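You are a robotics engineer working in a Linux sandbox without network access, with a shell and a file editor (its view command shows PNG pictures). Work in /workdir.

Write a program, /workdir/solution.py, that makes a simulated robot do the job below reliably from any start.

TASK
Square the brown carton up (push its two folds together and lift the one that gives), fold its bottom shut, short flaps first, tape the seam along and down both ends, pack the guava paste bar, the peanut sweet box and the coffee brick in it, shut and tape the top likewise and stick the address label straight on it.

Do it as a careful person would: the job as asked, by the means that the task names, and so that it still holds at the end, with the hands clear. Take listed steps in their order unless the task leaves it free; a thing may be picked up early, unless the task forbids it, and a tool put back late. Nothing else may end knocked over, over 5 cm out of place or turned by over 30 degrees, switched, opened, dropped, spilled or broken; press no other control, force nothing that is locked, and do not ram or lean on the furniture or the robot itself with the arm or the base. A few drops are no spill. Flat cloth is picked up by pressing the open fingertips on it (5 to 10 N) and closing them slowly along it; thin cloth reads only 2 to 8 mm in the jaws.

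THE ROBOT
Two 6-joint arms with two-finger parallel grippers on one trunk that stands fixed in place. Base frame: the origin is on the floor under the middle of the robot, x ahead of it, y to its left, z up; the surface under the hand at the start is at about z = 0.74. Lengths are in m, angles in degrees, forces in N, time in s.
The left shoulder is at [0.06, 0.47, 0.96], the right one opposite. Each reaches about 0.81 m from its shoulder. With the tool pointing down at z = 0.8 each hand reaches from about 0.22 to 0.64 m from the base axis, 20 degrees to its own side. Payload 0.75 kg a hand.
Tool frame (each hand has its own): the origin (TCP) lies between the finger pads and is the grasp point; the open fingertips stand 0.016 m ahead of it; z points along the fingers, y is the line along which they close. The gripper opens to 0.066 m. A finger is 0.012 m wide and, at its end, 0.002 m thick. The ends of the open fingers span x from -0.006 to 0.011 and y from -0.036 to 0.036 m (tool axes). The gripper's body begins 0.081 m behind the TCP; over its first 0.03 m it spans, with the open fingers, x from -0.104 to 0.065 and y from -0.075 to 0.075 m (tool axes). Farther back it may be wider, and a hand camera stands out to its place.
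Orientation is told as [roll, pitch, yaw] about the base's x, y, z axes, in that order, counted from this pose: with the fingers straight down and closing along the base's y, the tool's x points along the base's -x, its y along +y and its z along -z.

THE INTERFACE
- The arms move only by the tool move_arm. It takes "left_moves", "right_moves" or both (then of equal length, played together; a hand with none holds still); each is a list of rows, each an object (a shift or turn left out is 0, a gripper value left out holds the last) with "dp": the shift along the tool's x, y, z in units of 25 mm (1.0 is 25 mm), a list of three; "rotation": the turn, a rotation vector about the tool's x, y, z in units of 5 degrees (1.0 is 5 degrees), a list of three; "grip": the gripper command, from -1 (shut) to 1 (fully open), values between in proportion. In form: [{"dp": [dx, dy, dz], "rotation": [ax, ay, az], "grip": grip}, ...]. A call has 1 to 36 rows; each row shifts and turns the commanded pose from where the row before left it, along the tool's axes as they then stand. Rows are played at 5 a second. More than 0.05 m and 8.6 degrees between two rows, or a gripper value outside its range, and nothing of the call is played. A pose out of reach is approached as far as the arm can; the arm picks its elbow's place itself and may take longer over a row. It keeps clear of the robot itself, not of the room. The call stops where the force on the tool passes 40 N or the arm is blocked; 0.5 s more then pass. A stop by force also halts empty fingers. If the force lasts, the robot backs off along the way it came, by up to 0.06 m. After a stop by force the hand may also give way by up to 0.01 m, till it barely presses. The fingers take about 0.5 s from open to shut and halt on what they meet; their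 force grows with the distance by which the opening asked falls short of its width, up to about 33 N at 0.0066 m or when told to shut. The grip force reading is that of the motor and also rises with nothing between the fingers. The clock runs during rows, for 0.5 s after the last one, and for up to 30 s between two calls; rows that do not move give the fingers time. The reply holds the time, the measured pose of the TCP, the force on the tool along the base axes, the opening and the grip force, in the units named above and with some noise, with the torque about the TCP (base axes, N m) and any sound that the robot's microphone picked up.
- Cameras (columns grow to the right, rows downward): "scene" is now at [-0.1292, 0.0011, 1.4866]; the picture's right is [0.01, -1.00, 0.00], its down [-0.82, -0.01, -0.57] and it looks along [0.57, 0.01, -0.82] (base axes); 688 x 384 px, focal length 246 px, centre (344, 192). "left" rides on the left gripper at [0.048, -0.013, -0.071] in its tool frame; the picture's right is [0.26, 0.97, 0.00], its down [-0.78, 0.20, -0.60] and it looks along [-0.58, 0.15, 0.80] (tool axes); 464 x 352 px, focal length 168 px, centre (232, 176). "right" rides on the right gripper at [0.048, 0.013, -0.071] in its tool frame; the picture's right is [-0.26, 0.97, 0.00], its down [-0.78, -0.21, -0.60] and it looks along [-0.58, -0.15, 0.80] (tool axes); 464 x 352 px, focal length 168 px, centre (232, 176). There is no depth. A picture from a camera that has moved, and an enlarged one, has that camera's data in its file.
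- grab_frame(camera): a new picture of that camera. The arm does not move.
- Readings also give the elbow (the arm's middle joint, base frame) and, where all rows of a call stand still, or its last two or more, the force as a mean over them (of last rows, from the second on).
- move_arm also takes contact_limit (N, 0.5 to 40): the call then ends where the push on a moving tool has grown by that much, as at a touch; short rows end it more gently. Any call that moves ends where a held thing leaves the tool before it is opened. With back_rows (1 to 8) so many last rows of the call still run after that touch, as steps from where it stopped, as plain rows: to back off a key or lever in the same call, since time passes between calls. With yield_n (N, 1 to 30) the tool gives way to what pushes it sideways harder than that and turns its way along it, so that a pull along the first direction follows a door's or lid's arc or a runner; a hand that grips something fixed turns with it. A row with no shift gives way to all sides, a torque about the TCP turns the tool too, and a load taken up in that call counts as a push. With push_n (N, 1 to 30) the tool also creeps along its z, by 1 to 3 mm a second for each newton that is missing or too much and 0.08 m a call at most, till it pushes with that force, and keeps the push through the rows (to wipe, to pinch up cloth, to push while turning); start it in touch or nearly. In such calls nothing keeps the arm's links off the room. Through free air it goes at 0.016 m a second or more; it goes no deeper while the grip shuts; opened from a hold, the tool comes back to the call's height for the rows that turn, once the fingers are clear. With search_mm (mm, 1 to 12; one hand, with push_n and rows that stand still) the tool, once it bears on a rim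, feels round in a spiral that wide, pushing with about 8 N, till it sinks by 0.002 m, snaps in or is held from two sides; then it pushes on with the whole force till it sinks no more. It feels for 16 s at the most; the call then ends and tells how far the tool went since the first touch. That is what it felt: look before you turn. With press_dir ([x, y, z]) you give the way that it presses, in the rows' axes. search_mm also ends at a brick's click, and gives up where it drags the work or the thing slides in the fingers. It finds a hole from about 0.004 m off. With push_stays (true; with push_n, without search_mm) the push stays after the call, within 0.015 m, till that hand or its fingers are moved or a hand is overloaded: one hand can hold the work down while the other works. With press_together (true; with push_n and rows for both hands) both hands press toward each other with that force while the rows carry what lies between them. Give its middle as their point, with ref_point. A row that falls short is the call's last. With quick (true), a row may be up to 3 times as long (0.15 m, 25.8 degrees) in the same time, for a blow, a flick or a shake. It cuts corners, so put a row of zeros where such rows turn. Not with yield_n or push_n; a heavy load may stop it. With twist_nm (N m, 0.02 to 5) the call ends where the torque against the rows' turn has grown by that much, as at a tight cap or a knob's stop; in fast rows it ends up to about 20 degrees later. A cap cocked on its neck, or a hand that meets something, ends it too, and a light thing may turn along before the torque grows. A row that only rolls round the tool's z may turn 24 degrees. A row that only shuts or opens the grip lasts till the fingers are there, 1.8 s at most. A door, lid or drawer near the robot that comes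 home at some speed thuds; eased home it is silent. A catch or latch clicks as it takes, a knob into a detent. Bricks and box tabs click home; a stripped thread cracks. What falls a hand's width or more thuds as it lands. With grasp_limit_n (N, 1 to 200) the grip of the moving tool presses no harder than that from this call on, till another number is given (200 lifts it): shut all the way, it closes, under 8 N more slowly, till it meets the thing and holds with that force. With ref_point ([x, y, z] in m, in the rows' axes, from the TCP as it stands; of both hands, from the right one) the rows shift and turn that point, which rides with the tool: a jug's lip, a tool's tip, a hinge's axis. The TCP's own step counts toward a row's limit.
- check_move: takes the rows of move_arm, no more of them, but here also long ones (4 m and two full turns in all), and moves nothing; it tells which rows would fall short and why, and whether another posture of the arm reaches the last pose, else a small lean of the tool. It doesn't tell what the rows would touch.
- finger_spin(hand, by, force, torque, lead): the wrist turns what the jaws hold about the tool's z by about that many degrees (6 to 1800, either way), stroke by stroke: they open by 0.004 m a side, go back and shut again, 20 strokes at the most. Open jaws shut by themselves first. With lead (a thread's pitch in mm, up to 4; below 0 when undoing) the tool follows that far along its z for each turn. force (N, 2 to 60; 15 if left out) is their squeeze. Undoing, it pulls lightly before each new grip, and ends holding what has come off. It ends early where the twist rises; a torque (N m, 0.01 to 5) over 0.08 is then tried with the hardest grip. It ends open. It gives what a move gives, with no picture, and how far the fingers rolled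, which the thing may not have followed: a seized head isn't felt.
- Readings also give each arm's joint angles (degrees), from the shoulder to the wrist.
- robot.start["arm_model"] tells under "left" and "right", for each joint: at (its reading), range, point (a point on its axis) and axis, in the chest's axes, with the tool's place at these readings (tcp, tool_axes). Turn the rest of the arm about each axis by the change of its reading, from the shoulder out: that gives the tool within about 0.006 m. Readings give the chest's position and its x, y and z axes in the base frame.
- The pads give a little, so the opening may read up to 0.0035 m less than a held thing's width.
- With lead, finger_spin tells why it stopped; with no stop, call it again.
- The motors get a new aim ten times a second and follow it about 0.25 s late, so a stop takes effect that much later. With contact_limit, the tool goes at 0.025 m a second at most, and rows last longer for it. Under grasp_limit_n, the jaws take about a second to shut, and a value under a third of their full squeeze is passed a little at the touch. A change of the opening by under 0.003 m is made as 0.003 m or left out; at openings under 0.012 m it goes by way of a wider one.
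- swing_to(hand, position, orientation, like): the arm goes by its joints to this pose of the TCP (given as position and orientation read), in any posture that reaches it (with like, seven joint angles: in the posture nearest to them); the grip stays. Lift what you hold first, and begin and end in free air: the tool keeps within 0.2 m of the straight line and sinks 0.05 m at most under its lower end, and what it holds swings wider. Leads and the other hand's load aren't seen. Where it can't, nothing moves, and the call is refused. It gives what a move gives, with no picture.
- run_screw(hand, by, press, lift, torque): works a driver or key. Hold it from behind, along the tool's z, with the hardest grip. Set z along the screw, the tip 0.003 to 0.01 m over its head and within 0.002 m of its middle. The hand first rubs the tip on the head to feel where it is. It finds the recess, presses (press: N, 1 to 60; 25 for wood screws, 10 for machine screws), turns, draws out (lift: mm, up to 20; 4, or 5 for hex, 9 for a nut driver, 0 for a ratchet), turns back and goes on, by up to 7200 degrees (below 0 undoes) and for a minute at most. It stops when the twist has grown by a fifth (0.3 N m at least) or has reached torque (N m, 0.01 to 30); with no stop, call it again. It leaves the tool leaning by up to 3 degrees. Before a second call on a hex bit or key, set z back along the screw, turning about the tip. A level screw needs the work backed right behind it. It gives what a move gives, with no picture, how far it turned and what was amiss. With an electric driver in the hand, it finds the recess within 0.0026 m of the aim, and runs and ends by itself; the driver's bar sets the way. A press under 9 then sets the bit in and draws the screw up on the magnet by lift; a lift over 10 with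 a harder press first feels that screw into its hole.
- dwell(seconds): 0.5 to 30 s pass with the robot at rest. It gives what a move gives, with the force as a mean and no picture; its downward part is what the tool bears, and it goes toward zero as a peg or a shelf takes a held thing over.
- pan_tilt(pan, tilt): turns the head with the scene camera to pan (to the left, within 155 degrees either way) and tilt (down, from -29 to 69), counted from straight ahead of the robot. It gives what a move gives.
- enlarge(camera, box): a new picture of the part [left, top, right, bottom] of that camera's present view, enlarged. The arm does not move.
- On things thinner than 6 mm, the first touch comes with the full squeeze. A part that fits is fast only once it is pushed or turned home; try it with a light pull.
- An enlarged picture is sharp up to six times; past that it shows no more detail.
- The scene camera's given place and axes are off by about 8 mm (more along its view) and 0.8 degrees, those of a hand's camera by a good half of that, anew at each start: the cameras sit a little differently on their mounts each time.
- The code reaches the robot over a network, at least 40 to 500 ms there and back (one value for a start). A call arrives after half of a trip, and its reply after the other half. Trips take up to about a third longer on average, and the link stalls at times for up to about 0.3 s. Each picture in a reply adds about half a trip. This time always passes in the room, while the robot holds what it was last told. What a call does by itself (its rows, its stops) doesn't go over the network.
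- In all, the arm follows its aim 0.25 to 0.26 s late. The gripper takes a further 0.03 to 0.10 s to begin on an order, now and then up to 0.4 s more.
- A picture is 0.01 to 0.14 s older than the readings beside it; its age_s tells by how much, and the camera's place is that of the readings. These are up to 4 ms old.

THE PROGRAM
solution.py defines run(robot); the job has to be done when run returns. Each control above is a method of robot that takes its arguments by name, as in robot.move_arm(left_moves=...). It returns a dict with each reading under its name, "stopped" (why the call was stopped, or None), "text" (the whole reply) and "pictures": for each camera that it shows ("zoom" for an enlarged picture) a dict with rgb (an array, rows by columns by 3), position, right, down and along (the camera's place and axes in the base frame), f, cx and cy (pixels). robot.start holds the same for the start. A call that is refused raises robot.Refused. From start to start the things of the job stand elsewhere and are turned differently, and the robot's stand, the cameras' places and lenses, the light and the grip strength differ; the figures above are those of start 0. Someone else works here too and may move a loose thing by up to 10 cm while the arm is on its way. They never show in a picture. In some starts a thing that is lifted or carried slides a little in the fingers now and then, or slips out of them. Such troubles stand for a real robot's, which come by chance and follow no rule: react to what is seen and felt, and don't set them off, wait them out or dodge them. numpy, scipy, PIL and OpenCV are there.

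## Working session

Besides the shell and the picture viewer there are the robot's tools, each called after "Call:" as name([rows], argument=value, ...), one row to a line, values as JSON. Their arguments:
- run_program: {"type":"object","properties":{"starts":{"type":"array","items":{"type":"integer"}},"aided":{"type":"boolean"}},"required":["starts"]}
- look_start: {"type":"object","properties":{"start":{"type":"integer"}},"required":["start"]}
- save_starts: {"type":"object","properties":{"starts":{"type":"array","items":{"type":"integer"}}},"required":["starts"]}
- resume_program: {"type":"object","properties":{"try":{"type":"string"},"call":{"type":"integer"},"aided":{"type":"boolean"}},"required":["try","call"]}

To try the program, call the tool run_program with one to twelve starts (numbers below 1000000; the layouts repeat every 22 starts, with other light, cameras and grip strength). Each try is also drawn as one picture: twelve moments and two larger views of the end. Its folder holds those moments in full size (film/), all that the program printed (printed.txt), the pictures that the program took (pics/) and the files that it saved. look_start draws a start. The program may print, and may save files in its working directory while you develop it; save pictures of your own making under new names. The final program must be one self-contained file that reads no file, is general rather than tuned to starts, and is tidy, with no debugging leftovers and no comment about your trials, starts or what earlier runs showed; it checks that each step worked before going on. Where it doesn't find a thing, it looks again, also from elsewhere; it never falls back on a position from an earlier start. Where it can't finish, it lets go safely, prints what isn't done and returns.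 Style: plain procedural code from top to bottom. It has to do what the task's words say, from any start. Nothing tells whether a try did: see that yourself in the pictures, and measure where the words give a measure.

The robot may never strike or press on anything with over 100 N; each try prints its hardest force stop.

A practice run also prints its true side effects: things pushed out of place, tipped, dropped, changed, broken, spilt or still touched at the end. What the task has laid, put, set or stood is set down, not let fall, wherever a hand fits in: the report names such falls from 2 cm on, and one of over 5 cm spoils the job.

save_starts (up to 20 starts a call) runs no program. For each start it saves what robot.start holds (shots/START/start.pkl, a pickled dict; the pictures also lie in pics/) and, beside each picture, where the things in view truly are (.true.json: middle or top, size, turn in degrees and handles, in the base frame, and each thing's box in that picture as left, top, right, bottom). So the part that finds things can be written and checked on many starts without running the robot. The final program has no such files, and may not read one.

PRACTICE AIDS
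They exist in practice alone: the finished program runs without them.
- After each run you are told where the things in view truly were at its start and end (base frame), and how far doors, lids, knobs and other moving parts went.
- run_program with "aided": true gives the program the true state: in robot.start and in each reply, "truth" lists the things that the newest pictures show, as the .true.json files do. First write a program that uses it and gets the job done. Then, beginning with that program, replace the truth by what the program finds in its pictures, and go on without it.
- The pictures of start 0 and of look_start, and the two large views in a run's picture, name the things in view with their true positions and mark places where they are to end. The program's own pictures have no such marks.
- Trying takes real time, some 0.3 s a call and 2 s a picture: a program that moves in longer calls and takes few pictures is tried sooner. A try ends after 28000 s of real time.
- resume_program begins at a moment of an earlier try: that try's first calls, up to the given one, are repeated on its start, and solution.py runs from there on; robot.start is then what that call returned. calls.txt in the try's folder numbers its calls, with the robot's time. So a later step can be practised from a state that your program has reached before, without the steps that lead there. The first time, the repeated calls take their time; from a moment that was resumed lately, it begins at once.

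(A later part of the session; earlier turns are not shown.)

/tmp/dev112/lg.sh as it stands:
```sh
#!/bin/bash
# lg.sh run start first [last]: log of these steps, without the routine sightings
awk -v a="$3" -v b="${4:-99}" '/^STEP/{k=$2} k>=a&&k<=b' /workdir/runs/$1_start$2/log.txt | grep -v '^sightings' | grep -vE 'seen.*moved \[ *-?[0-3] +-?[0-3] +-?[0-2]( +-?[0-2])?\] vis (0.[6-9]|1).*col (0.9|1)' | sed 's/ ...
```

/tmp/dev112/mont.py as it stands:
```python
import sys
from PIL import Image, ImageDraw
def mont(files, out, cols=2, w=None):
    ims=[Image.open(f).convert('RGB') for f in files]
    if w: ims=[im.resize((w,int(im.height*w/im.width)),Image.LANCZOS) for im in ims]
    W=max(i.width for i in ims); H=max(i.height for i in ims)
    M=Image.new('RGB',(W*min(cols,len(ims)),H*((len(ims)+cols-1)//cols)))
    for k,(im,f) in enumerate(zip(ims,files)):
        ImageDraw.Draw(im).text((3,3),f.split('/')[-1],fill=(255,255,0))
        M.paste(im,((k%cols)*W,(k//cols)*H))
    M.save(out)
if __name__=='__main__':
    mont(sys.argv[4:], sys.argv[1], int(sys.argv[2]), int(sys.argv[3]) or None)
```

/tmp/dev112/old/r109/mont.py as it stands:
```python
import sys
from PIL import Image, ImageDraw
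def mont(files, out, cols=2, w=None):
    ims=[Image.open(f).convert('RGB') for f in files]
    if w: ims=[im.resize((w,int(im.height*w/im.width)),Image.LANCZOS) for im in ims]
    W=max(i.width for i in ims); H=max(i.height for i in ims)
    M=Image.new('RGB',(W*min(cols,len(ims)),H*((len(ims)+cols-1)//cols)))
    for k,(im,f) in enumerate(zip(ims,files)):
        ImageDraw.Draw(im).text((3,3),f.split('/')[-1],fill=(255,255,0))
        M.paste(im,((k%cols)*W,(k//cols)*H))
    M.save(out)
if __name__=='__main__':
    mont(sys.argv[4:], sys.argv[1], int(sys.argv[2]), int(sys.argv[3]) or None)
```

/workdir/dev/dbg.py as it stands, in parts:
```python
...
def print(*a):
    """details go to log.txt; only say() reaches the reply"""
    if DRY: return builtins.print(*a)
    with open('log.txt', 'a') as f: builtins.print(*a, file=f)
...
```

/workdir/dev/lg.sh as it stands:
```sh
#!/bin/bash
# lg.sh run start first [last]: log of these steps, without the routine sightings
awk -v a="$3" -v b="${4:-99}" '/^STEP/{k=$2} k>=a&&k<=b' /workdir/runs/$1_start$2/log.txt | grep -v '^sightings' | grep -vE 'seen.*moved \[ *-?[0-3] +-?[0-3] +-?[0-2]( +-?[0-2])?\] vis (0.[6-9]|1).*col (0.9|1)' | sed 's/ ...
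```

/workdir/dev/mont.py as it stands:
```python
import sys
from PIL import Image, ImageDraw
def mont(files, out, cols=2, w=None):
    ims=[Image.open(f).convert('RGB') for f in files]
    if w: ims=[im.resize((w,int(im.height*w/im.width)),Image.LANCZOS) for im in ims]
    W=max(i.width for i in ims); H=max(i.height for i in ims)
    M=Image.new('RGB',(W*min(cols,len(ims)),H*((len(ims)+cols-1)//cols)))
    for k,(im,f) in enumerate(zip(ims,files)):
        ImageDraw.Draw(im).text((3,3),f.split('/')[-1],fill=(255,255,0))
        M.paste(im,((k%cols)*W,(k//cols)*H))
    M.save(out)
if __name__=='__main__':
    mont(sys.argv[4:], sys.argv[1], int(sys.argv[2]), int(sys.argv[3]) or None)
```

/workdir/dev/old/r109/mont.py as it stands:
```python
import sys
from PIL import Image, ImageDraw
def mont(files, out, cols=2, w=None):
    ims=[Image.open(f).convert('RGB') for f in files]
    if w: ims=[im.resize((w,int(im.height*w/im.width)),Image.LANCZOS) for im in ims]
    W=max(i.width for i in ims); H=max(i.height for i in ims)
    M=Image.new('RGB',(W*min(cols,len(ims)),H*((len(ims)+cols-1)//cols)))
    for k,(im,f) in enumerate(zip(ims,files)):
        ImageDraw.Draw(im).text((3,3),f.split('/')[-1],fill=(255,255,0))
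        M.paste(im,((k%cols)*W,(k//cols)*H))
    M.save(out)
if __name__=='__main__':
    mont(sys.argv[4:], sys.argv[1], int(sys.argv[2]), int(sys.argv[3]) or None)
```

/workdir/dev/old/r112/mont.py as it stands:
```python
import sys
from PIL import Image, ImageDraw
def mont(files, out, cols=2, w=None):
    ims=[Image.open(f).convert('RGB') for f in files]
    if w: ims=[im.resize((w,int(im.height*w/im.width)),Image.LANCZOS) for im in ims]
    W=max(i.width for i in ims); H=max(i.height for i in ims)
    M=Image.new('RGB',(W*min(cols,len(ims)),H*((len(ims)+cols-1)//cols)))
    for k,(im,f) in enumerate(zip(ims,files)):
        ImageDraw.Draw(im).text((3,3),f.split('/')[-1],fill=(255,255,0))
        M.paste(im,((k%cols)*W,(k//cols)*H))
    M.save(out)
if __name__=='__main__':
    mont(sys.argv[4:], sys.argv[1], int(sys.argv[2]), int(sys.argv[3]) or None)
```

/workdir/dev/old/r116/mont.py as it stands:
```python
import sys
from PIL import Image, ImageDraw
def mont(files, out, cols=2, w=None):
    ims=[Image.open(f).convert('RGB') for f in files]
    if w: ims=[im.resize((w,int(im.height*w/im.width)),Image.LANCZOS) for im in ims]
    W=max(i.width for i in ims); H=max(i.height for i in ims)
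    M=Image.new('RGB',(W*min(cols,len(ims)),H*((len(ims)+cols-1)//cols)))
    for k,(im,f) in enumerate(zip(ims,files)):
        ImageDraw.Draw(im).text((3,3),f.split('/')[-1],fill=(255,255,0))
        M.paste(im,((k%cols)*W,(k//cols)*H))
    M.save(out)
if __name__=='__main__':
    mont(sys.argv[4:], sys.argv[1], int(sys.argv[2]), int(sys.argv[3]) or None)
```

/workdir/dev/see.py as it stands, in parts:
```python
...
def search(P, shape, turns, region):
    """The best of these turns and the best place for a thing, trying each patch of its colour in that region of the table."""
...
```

```bash
cd /workdir/dev; grep -h TROUBLE ../runs/1{16,17,22,25,37,45}_start*/log.txt | grep -E "square|open_up" | sed 's/TROUBLE #[0-9]* [0-9]*s//' | cut -c1-60,100-220 | sort | uniq -c | sort -rn
```

```text
      2  a move was cut short (stopped in row 4 (right hand): the foN (the readings are from after the stop)) | erect:1507 square:860 open_up:829
      2  a move was cut short (stopped in row 3 (right hand): the foN (the readings are from after the stop)) | square:894 open_up:860
      2  a move was cut short (stopped in row 2 (right hand): the foN (the readings are from after the stop)) | square:894 open_up:860
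      2  a move was cut short (stopped in row 2 (right hand): the are)) | erect:1480 square:850 open_up:819
      1  the carton does not stay square | erect:1507 square:863
      1  the carton does not open | square:894 open_up:865
      1  something was moved while the hand was on its way | erect:1:768 stays:723
      1  a move was cut short (stopped in row 6 (right hand): the foN (the readings are from after the stop)) | square:894 make_room:821 slide_flat:785
      1  a move was cut short (stopped in row 5 (right hand): the foN (the readings are from after the stop)) | erect:1507 square:860 find_flat:804 slide_flat:771
      1  a move was cut short (stopped in row 5 (right hand): the foN (the readings are from after the stop)) | erect:1480 square:850 open_up:819
      1  a move was cut short (stopped in row 3 (right hand): the foN (the readings are from after the stop)) | erect:1507 square:860 open_up:829
```

```bash
cd /workdir/dev; python3 - <<'EOF'
import glob,re
d='../runs/146_start2011/'
calls=[l.split() for l in open(d+'calls.txt') if re.search('enlarge|grab_frame',l)]
pics=sorted(f for f in glob.glob(d+'pics/*.png') if '/000_' not in f)
print([(c[0],c[1],p.split('/')[-1]) for c,p in zip(calls,pics) if 50<=int(c[0])<=185])
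t0=0
for l in open(d+'calls.txt'):
    c=l.split(); t=float(c[1])
    if 55<=int(c[0])<=175: print(c[0]+c[3][0]+'%.1f'%(t-t0),end=' ')
    t0=t
EOF
echo; ls ../runs/146_start2011/film; python3 -c "print(2011%22, [s for s in list(range(22))+list(range(41,63))+list(range(1001,1017)) if s%22==2011%22])"; W=200 ./lg.sh 145 1001 1 1 | head -40
```

```text
[('50', '66.4', '059_zoom.png'), ('51', '66.7', '060_scene.png'), ('52', '67.0', '061_zoom.png'), ('53', '67.3', '062_zoom.png'), ('57', '72.7', '067_zoom.png'), ('69', '89.7', '082_scene.png'), ('70', '90.0', '083_zoom.png'), ('71', '90.4', '084_zoom.png'), ('75', '95.8', '089_zoom.png'), ('87', '112.4', '103_scene.png'), ('88', '112.7', '104_zoom.png'), ('89', '113.1', '105_zoom.png'), ('93', '118.8', '110_zoom.png'), ('112', '146.3', '132_scene.png'), ('113', '146.7', '133_zoom.png'), ('114', '147.1', '134_zoom.png'), ('115', '147.4', '135_scene.png'), ('116', '147.8', '136_zoom.png'), ('117', '148.1', '137_zoom.png'), ('118', '148.5', '138_scene.png'), ('119', '148.8', '139_zoom.png'), ('120', '149.1', '140_zoom.png'), ('121', '149.4', '141_scene.png'), ('122', '149.7', '142_zoom.png'), ('123', '150.0', '143_zoom.png'), ('124', '150.4', '144_scene.png'), ('125', '150.6', '145_zoom.png'), ('126', '150.9', '146_zoom.png'), ('130', '156.4', '150_zoom.png'), ('142', '172.6', '164_scene.png'), ('143', '172.9', '165_zoom.png'), ('144', '173.3', '166_zoom.png'), ('148', '179.5', '170_zoom.png'), ('178', '233.8', '205_scene.png'), ('179', '234.2', '206_zoom.png'), ('180', '234.5', '207_zoom.png'), ('181', '234.9', '208_scene.png'), ('182', '235.2', '209_zoom.png'), ('183', '235.6', '210_zoom.png')]
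55s1.8 56m1.2 57e0.2 58m1.3 59m2.7 60m1.1 61m2.1 62m1.5 63m1.0 64m1.3 65s1.6 66m1.1 67m1.3 68s1.8 69g0.2 70e0.3 71e0.4 72s2.2 73s1.8 74m1.3 75e0.1 76m1.3 77m2.7 78m0.9 79m1.8 80m1.5 81m1.1 82m1.3 83s1.6 84m1.1 85m1.3 86s1.8 87g0.2 88e0.3 89e0.4 90s2.0 91s2.3 92m1.3 93e0.1 94m1.9 95m2.3 96m1.6 97m1.7 98m1.1 99m1.3 100m1.9 101m1.5 102m1.5 103m1.3 104m1.4 105m1.2 106m1.1 107m1.2 108s2.2 109m1.1 110m1.2 111s1.9 112g0.1 113e0.4 114e0.4 115g0.3 116e0.4 117e0.3 118g0.4 119e0.3 120e0.3 121g0.3 122e0.3 123e0.3 124g0.4 125e0.2 126e0.3 127s2.1 128s1.9 129m1.3 130e0.2 131m1.2 132m2.7 133m0.9 134m1.5 135m1.5 136m1.1 137m1.2 138s1.7 139m1.0 140m1.3 141s1.9 142g0.2 143e0.3 144e0.4 145s2.3 146s2.5 147m1.2 148e0.2 149m1.9 150m2.3 151m1.7 152m1.7 153m1.0 154m1.3 155m1.9 156m1.5 157m1.5 158m1.3 159m1.3 160m1.3 161m1.5 162m1.5 163m1.5 164m1.5 165m2.2 166m2.1 167m2.1 168m7.9 169m1.9 170m3.1 171m1.1 172m1.7 173m1.0 174m1.3 175s2.2 
00_0s.png
01_64s.png
02_90s.png
03_149s.png
04_248s.png
05_342s.png
06_463s.png
07_561s.png
08_703s.png
09_915s.png
10_1006s.png
11_1126s.png
9 [9, 53]
STEP 1 #38 60s squaring the carton up []
 seen brown1 scene [439 98 -8 1] moved [ 9 6 7 -1] vis 0.98 col 0.99 spilt 0.01
 seen red1 scene [346 322 124] moved [ 0 -1 4] vis 0.96 col 1.00 spilt 0.00
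 seen orange1 scene [451 333 98] moved [ 3 -2 -7] vis 0.97 col 0.93 spilt 0.00
 seen green1 scene [563 360 101] moved [ 2 -3 -4] vis 0.95 col 0.98 spilt 0.00
 room [ 0.439 0.098 -8.104 -0.569] [ 0.011 -0.015] [ 0.375 0.098 -10. ] [0.004 0.008]
onflat 72s |l 449 182 768 lag -2,-1,1 F1,1,4 |r 405 -133 771 lag -1,-1,-3 F1,-0,4 in[398, 103, 828] -100.0 
slid 76s |l 407 182 767 lag -21,-1,1 F11,-0,10 |r 348 -132 771 lag -16,-1,-3 F8,1,8 in[356, 105, 828] -102.0 
 seen brown1 scene [386 98 -10 1] moved [12 12 5 -1] vis 0.96 col 0.99 spilt 0.00
 room [ 0.386 0.098 -10.332 0.328] [0.001 0.004] [ 0.375 0.098 -10. ] [0.004 0.008]
onflat 95s |l 400 182 767 lag -3,-1,1 F2,-2,6 |r 342 -131 771 lag -0,-1,-2 F2,2,3 in[345, 105, 828] -102.0 
slid 97s |l 395 182 767 lag -9,-1,1 F3,2,9 |r 337 -131 771 lag -5,-1,-2 F1,-2,9 in[340, 106, 828] -102.0 
 seen brown1 scene [380 99 -10 1] moved [11 11 5 -1] vis 0.95 col 0.99 spilt 0.00
table 118s |l 405 237 759 lag -0,0,2 F4,-3,5 |r 351 -202 767 lag 2,1,4 F0,0,2 
squeezed 121s |l 405 231 759 lag -1,-3,0 F5,18,6 |r 356 -185 767 lag -2,-5,4 F-8,-18,18 in[336, 112, 829] -102.0 
 7 418 0 5.2 [-1. -2. 0.] [-0. -4. 10.] [ 7. 17. 4.] [ -1. -12. -8.] [ 49. 22. 122. -30. 20. 159.] 18.0
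 14 418 2 12.0 [ 0. -0. 0.] [ 2. -0. 11.] [ 6. 17. 4.] [ -2. -17. -5.] [ 49. 19. 121. -25. 24. 155.] 18.0
 24 418 7 20.3 [ 0. -0. 0.] [-2. 8. 11.] [-0. 15. 5.] [ -4. -18. -4.] [ 50. 17. 118. -20. 26. 134.] 14.0
 30 418 12 26.0 [-1. -6. 0.] [-2. 5. 8.] [-5. 21. 9.] [ -6. -19. -1.] [ 50. 16. 117. -15. 26. 117.] 12.2
 36 418 32 37.9 [-3. -3. -0.] [-1. -3. 2.] [-4. 17. 6.] [ -3. -10. 2.] [ 49. 15. 116. -9. 26. 101.] 10.5
 41 418 42 44.3 [-8. -9. 1.] [-3. -3. -0.] [ 1. 16. -0.] [ -4. -11. 5.] [ 48. 14. 115. -3. 26. 85.] 9.5
 46 418 51 49.5 [ -9. -13. 3.] [-4. -1. -1.] [ 2. 13. -7.] [ -6. -12. 5.] [ 47. 14. 114. 4. 26. 70.] 8.5
 51 418 78 61.8 [-1. -4. 2.] [-8. -2. -7.] [ 2. 10. -7.] [-2. -9. 5.] [ 46. 14. 112. 13. 27. 52.] 8.3
 57 418 88 67.4 [ 1. -5. 5.] [-12. 1. -8.] [-7. 14. 0.] [ -4. -12. 7.] [ 42. 14. 111. 22. 30. 33.] 8.1
 64 418 90 68.4 [ -2. -10. 9.] [-14. 5. -6.] [-5. 16. -4.] [ -6. -16. 9.] [ 40. 14. 108. 23. 32. 28.] 7.8
 72 418 91 68.9 [ -5. -15. 9.] [-16. 8. -2.] [-6. 17. -4.] [ -5. -15. 7.] [ 37. 14. 106. 25. 35. 23.] 7.5
upright5 137s |l 421 151 772 lag -1,-12,13 F2,9,-6 |r 439 -112 920 lag -23,12,-5 F-3,-13,10 lw=84 in[376, 7, 841] -89.0 
upright7 138s |l 417 145 775 lag 3,-6,10 F0,6,-3 |r 431 -100 921 lag -15,-1,-6 F-0,-8,11 lw=93 in[370, -1, 840] -90.0 
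upright9 139s |l 407 131 777 lag 13,8,8 F0,2,-4 |r 417 -86 920 lag -1,-15,-5 F1,-1,5 lw=104 in[358, -15, 842] -90.0 
press 141s |l 406 129 778 lag 14,10,7 F0,2,-4 |r 415 -78 916 lag 1,-23,-1 F3,3,13 lw=109 in[357, -17, 842] -90.0 
over 155s |r 418 32 882 lag -6,4,-1 F-7,-9,3 lw=135 in[358, 5, 828] -88.0 
 seen brown1 scene [405 10 3 92] moved [ 2 -9 3 2] vis 0.94 col 1.00 spilt 0.03
square 167s in[357, 3, 828] -88.0 
```

```bash
cd /workdir/dev; B=../runs/146_start2011/pics; python3 mont.py /tmp/m.png 3 620 $B/062_zoom.png $B/067_zoom.png $B/084_zoom.png $B/089_zoom.png $B/105_zoom.png $B/110_zoom.png $B/134_zoom.png $B/166_zoom.png $B/170_zoom.png; for r in 145 137; do for f in ../runs/${r}_start*/log.txt; do echo -n "$(echo $f | cut -d/ -f3) "; grep -m2 -E "^squeezed" $f | cut -c1-110 | tr '\n' ' '; echo; done; done
```

```text
145_start1001 squeezed 121s |l 405 231 759 lag -1,-3,0 F5,18,6 |r 356 -185 767 lag -2,-5,4 F-8,-18,18  in[336, 112, 829] -10 
145_start1002 squeezed 157s |l 481 250 758 lag -4,-4,1 F2,22,7 |r 435 -168 768 lag -2,-5,3 F-8,-21,16  in[407, 131, 829] -10 
145_start1003 squeezed 134s |l 457 249 760 lag 0,-3,-0 F2,19,4 |r 486 -171 769 lag -1,-3,2 F-9,-26,14  in[400, 121, 829] -90 
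145_start1004 squeezed 99s |l 494 207 759 lag -2,-1,1 F1,18,4 |r 470 -206 766 lag -3,-9,5 F-5,-17,11  in[420, 89, 829] -96.0 
145_start1012 squeezed 118s |l 429 249 758 lag -0,-3,2 F1,17,5 |r 500 -167 767 lag -4,-3,4 F-2,-21,11  in[394, 117, 830] -85 
145_start1013 squeezed 93s |l 496 202 756 lag -4,-2,3 F1,18,9 |r 551 -216 766 lag -5,-1,5 F-9,-25,11  in[459, 66, 829] -87.0 
145_start1014 squeezed 82s |l 332 267 759 lag 4,-4,1 F-2,16,1 |r 418 -146 766 lag -3,-5,5 F-5,-23,15  in[311, 132, 830] -83. 
145_start1015 squeezed 87s |l 450 244 758 lag -2,-1,2 F-0,20,7 |r 440 -176 769 lag -3,-2,2 F-9,-23,12  in[391, 118, 829] -95 
145_start1016 squeezed 113s |l 413 255 759 lag 2,0,0 F2,17,4 |r 482 -157 768 lag -3,-5,3 F3,-18,5  in[381, 122, 830] -85.0  
145_start47 squeezed 74s |l 448 244 758 lag -2,-3,2 F5,17,5 |r 439 -176 768 lag -2,-4,3 F-7,-21,13  in[390, 118, 829] -96. 
145_start58 squeezed 76s |l 490 209 756 lag -3,-1,4 F4,18,5 |r 463 -205 765 lag -3,-8,6 F-7,-20,11  in[426, 92, 829] -97.0 
145_start61 squeezed 108s |l 414 200 759 lag 1,-5,1 F4,11,-1 |r 483 -215 768 lag -1,-5,3 F-11,-23,16  in[380, 65, 830] -86 
137_start44 squeezed 98s |l 428 248 758 lag 1,-4,2 F-2,19,3 |r 503 -167 766 lag -3,-5,5 F-4,-22,14  in[392, 116, 829] -84. 
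137_start45 squeezed 96s |l 503 221 756 lag -3,-5,3 F7,18,6 |r 532 -200 766 lag -3,-4,5 F-4,-21,7  in[460, 88, 829] -91.0  squeezed 130s |l 493 240 756 lag -2,-2,3 F-4,18,7 |r 508 -182 766 lag -3,-1,5 F-9,-23,10 lw=4 in[447, 108, 829 
137_start47 squeezed 74s |l 448 242 758 lag -4,-1,2 F3,18,6 |r 441 -178 767 lag -3,-1,4 F-6,-22,13  in[388, 116, 829] -95. 
137_start51 squeezed 109s |l 429 256 759 lag 0,-0,0 F1,18,6 |r 507 -154 767 lag -4,-5,5 F-2,-19,6  in[402, 126, 829] -83.0 
137_start54 squeezed 136s |l 357 255 760 lag 1,-0,-1 F-2,14,9 |r 461 -151 767 lag -5,-5,5 F1,-18,11  in[331, 124, 828] -80 squeezed 178s |l 363 255 759 lag 4,-2,1 F-3,16,2 |r 451 -155 766 lag -2,-4,5 F-4,-20,11  in[333, 123, 830] -82 
137_start55 squeezed 151s |l 405 229 760 lag -1,-1,0 F5,17,5 |r 363 -187 768 lag -0,-4,3 F-10,-21,21  in[340, 109, 829] -1 
137_start56 squeezed 114s |l 486 256 758 lag -4,-3,2 F1,21,8 |r 420 -160 767 lag -2,-3,4 F-9,-24,15  in[407, 140, 829] -10 
137_start57 squeezed 105s |l 443 250 760 lag 0,-4,0 F-1,18,6 |r 504 -168 768 lag -3,-3,3 F-10,-26,14  in[398, 119, 829] -8 squeezed 145s |l 448 257 760 lag -2,-2,0 F3,19,3 |r 468 -162 768 lag -0,-3,3 F-11,-26,14 lw=6 in[391, 130, 829 
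137_start58 squeezed 76s |l 489 207 756 lag -1,1,4 F2,19,5 |r 463 -207 766 lag -3,-6,5 F-8,-20,12  in[426, 90, 829] -97.0  
137_start59 squeezed 94s |l 387 244 760 lag 2,-4,0 F-1,17,4 |r 494 -164 767 lag -1,-5,4 F-2,-22,10  in[363, 111, 829] -79. 
137_start60 squeezed 113s |l 427 264 758 lag 1,-2,2 F2,15,4 |r 525 -144 768 lag -4,-4,3 F-4,-21,7  in[404, 133, 829] -80.0 squeezed 178s |l 412 269 759 lag 1,-2,1 F0,17,3 |r 521 -137 767 lag -3,-5,4 F-3,-21,6  in[392, 137, 830] -78.0 
137_start61 squeezed 108s |l 415 204 759 lag 2,-6,0 F5,13,1 |r 480 -212 768 lag -0,-6,3 F-13,-24,16  in[379, 68, 829] -86. 
```

View /tmp/m.png

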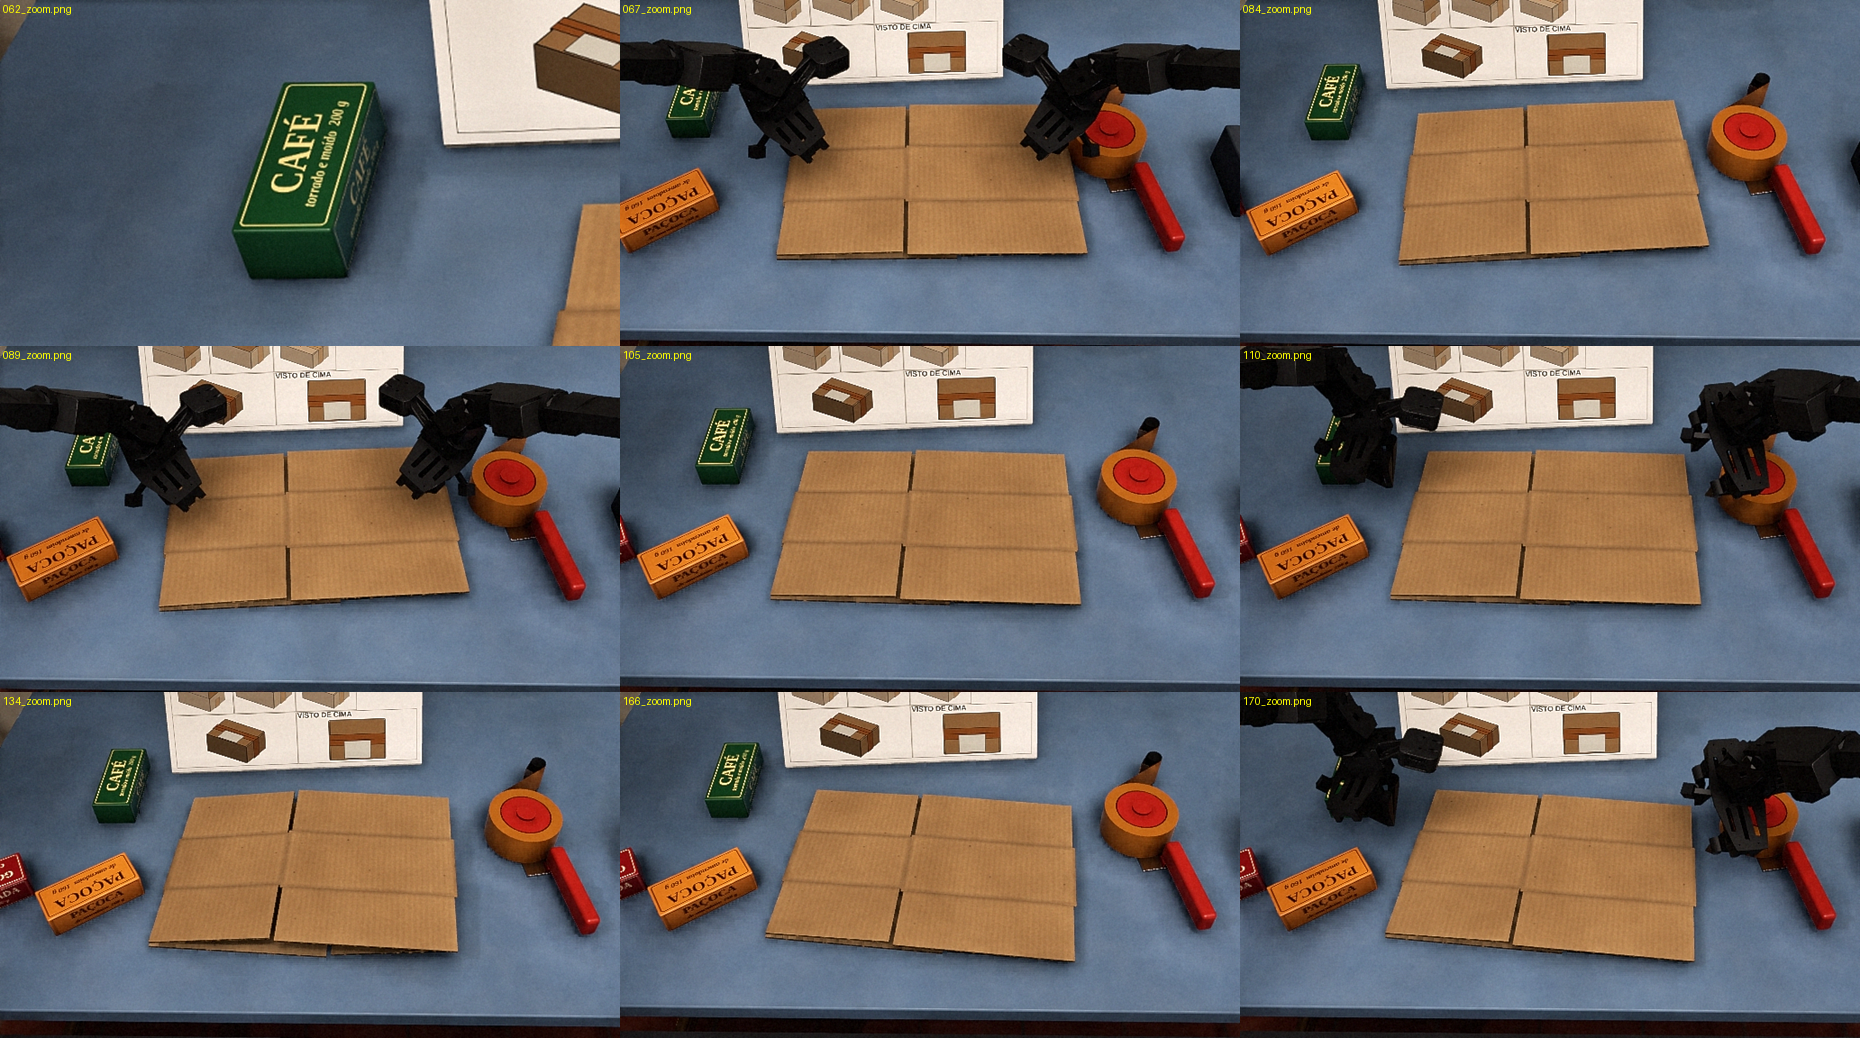

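```bash
cd /workdir/dev; wc -l core.py cam.py see.py cal.py things.py sq.py turn.py flap.py tape.py pack.py label.py job.py; cat things.py
```

```text
  397 core.py
   56 cam.py
   86 see.py
   84 cal.py
  110 things.py
  162 sq.py
  119 turn.py
  105 flap.py
  238 tape.py
  129 pack.py
   97 label.py
   33 job.py
 1616 total


# ---------------------------------------------------------------- the things' shapes

GOODS = {'guava paste bar': ('red', V(0.11, 0.055, 0.038), 3.0), 'peanut sweet box': ('orange', V(0.125, 0.056, 0.038), 1.6),
         'coffee brick': ('green', V(0.13, 0.057, 0.042), 2.0)}
GUN = [('orange', drum(0.0355, 0.011, 0.052, -0.024, 0.024)), ('red', drum(0.0355, 0.011, 0.036, 0.026)),
       ('red', block((-0.153, -0.0268, -0.014), (-0.025, -0.0078, 0.014)))]
BAND = [('amber', np.r_[drum(0.1415, -0.0505, 0.0125, -0.024, 0.024), drum(0.087, 0.015, 0, -0.024, 0.024)])]
LABEL = [('white', block((-0.057, -0.038, 0), (0.057, 0.038, 0)))]
INVERTED, UPRIGHT, GUN_LEVEL, FEEDER = 0.187, 0.1025, 0.769, 0.815


def flat_on(parts, z):
    """A shape for fit(): the parts, lying level at the height z."""
    return lambda x, y, yaw: placed(parts, V(x, y, z), rot(Z, yaw))


def ware(name):
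    colour, size, _ = GOODS[name]
    return flat_on([(colour, block(-size / 2, size / 2))], TABLE + size[2] / 2)


def tube(x, y, yaw, angle=2):
    """The carton lying on its front wall, whose middle is at x, y, with the side walls raised by the angle."""
    up = 0.17 * rot(X, -max(angle, 2)) @ -Y
    ring = [V(0, e, z) + k * up for e in (-0.1225, 0.1225) for k in (0, 1) for z in (0.001, 0.007)]
    return placed([('brown', V(*[p + u * X for p in ring for u in (-0.135, 0.135)]))], V(x, y, TABLE), rot(Z, yaw))


def carton(rim, short, near, far):
    """The standing carton, with its short flaps and its near and far long flap bent in by these angles."""
    parts = []
    for s, long in ((-1, near), (1, far)):
        parts.append(block((-0.082, -0.002, 0), (0.082, 0.002, 0.085)) @ rot(X, s * short).T + V(0, s * 0.1215, rim - 0.003))
        parts.append(block((-0.002, -0.118, 0), (0.002, 0.118, 0.085)) @ rot(Y, -s * long).T + V(s * 0.0865, 0, rim))
    parts.append(block((-0.0885, -0.1235, 0), (0.0885, 0.1235, rim)))
    return flat_on([('brown', points) for points in parts], TABLE)


def confirm(shape, guess, span, camera='scene', trust=0.0):
    """The figures of a thing that should be near the guess, from an enlarged picture; None if it isn't there."""
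    colour, points = shape(*guess)[-1]
    P = close_up(points.mean(0), span, camera)
    x = fit([P], shape, guess, V(0.008, 0.008, 4, 8)[:len(guess)], trust)
    visible, coloured, spilt = shares([P], shape(*x)); seen(P, shape, guess, x, camera, visible, coloured, spilt, trust)
    least = {'brown': 0.86 if trust else 0.92, 'not blue': 0.9}.get(colour, 0.77)
    return x if visible > 0.4 and coloured > least and (spilt < 0.4 or colour != 'brown') else None


def find(what, shape, turns, side, span):
    """Look for a thing on the table: with the head, and with the hands from several places if the head fails or has misled them."""
    spots = [(x, s * y) for x, y in ((0.36, 0.35), (0.46, 0.45), (0.34, 0.2), (0.3, 0.55)) for s in ([side] if side else (1, -1))]
    region = (0.26, 0 if side > 0 else -0.65), (0.85, 0 if side < 0 else 0.65)
    for spot in spots + [None] if S.pop('misled', False) else [None, None] + spots:
        camera = 'scene'
        if spot:
            camera = HANDS[spot[1] < 0]
            swing(camera, (V(*spot, 1.08), DOWN))
            wait(0.5)
        for guess in search(picture(camera), shape, [np.atleast_1d(turn) for turn in turns], region):
            x = confirm(shape, guess, span, camera)
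            x = x if x is None else confirm(shape, x, span, camera)
            if x is not None and within(x, region):
                return x
        withdraw()
    raise Trouble('the %s is nowhere to be seen' % what)


def find_ware(name):
    return find(name, ware(name), range(0, 180, 15), 1, 0.4)


def find_gun():
    return find('tape gun', flat_on(GUN, GUN_LEVEL), range(-180, 180, 10), -1, 0.7)


def standing(x, y, yaw, shut=0):
    """The standing carton, as far as it has been folded, or with its long flaps as far in as `shut`."""
    return carton(S['rim'], S['short'], max(S['near'], shut), max(S['far'], shut))(x, y, yaw)


def carton_place():
    return V(*S['carton'][:2], TABLE), S['carton'][2]


def find_carton():
    """The middle and turn of the standing carton."""
    x = confirm(standing, S['carton'], 0.8)
    if x is None:
        x = find('carton', standing, [(S['carton'][2] + turn, shut) for turn in range(-45, 46, 15) for shut in (0, 52, 90)], 0, 0.8)
        if x[3] > 35:
            S['near'] = S['far'] = max(S['far'], min(x[3], 90))
    S['carton'] = x[:3]
    return carton_place()


def stays(shape, x, span, camera='scene', trust=40):
    """Make sure, with the hands close to a thing, that it has not been moved. Returns where it is seen."""
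    again = confirm(shape, x, span, camera, trust)
    if again is None and camera in HANDS:
        again = confirm(lambda *y: [('not blue', points) for _, points in shape(*y)], x, span, camera, trust)
    if again is None or np.linalg.norm((again - x)[:2]) > 0.015 or abs(again[2] - x[2]) > 6:
        S['misled'] = camera in HANDS
        raise Trouble('something was moved while the hand was on its way')
    return again


def carton_stays():
    stays(standing, S['carton'], 0.8, trust=400)
```

```bash
cd /workdir/dev; cat see.py
```

```text
# ---------------------------------------------------------------- finding things

def colours(P):
    """For each colour of interest, a map that is 1 where it shows, -1 where it does not, and 0 where it may be hidden."""
    hue, sat, val = cv2.split(cv2.cvtColor(cv2.GaussianBlur(P['rgb'].astype('f') / 255, (0, 0), 0.8), cv2.COLOR_RGB2HSV))
    warm, red, green, blue = (hue > 17) & (hue < 50), (hue < 10) | (hue > 335), (hue > 60) & (hue < 175), (hue > 185) & (hue < 270)
    shows = {'brown': warm & (sat > 0.3) & (sat <= 0.7), 'orange': warm & (sat > 0.7), 'amber': warm & (sat > 0.4),
             'white': (sat < np.where(blue, 0.12, 0.24)) & (val > 0.55), 'red': red & (sat > 0.45), 'green': green & (sat > 0.3),
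             'not blue': ~blue & (sat > 0.15)}
    hidden = (val < 0.09) | (val < 0.45) & ((sat * val < 0.05) | ~blue & (sat < 0.3))
    result = {name: np.where(cv2.morphologyEx(mask.astype(np.uint8), cv2.MORPH_CLOSE, np.ones((7, 7))), 1.0, -1.0) for name, mask in shows.items()}
    result['brown'][shows['orange'] | shows['red'] | shows['green'] | shows['white']] = 0
    for name, tint in (('red', red | (hue > 290) | shows['brown']), ('orange', warm & (val > 0.75)), ('green', green | shows['brown']), ('not blue', sat < 0.15)):
        result[name][(result[name] < 0) & (tint | shows['white'])] = 0
    return {name: (values * ~hidden).astype('f') for name, values in result.items()}


def block(low, high):
    return V(*[(x, y, z) for x in (low[0], high[0]) for y in (low[1], high[1]) for z in (low[2], high[2])])


def drum(x, y, radius, *heights):
    return V(*[V(x, y, z) + radius * along(a) for z in heights for a in range(0, 360, 12)])


def placed(parts, p, R):
    return [(colour, p + points @ R.T) for colour, points in parts]


def paint(P, parts):
    """Where each colour of a thing should show. Its parts are convex, and later ones cover earlier ones."""
    canvas, names = np.zeros(P['rgb'].shape[:2], np.uint8), sorted({colour for colour, _ in parts})
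    for colour, points in parts:
        outline = cv2.convexHull(np.clip(16 * project(P, points), -1e5, 1e5).astype(np.int32))
        cv2.fillConvexPoly(canvas, outline, 1 + names.index(colour), shift=4)
    return {colour: cv2.inRange(canvas, 1 + k, 1 + k) for k, colour in enumerate(names)}


def maps(P):
    if 'maps' not in P:
        P['maps'] = colours(P)
    return P['maps']


def support(P, parts):
    """Pixels that bear a thing out, less those that speak against it."""
    return sum(cv2.mean(maps(P)[colour], mask)[0] * cv2.countNonZero(mask) for colour, mask in paint(P, parts).items())


def shares(pictures, parts):
    """How much of a thing is in sight, how much of that has the thing's colour, and how much of what lies round it."""
    inside, around = [], []
    for P in pictures:
        for colour, mask in paint(P, parts).items():
            inside.append(maps(P)[colour][mask > 0])
            around.append(maps(P)[colour][cv2.dilate(mask, np.ones((25, 25))) > cv2.dilate(mask, np.ones((9, 9)))])
    inside, around = np.concatenate(inside), np.concatenate(around)
    return np.count_nonzero(inside) / (len(inside) + 1), *(np.sum(v > 0) / (np.count_nonzero(v) + 1) for v in (inside, around))


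def fit(pictures, shape, guess, steps, trust=0.0):
    """The figures with which a shape covers its colours best; `trust` holds them to the guess."""
    def misfit(x):
        return trust * x @ x - sum(support(P, shape(*(guess + x * steps))) for P in pictures)
    x = np.zeros(len(steps))
    for size in (1, -0.4, 0.15):
        simplex = x + size * np.eye(len(x) + 1, len(x), -1)
        x = minimize(misfit, x, method='Nelder-Mead', options={'initial_simplex': simplex, 'xatol': 0.01, 'fatol': 5}).x
    return guess + x * steps


def within(p, region):
    return np.all(region[0] < p[:2]) and np.all(p[:2] < region[1])


def search(P, shape, turns, region):
    """The best of these turns and the best place for a thing, trying each patch of its colour in that region of the table."""
    colour = shape(0, 0, *turns[0])[-1][0]
    _, _, stats, patches = cv2.connectedComponentsWithStats((maps(P)[colour] > 0).astype(np.uint8))
    guesses = []
    for turn in turns:
        middle = shape(0, 0, *turn)[-1][1].mean(0)
        guesses += [V(*(p - middle)[:2], *turn) for p in land(P, patches[1:][stats[1:, 4] > 40], middle) if within(p, region)]
    return guesses and [max(guesses, key=lambda g: support(P, shape(*g)))]
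```

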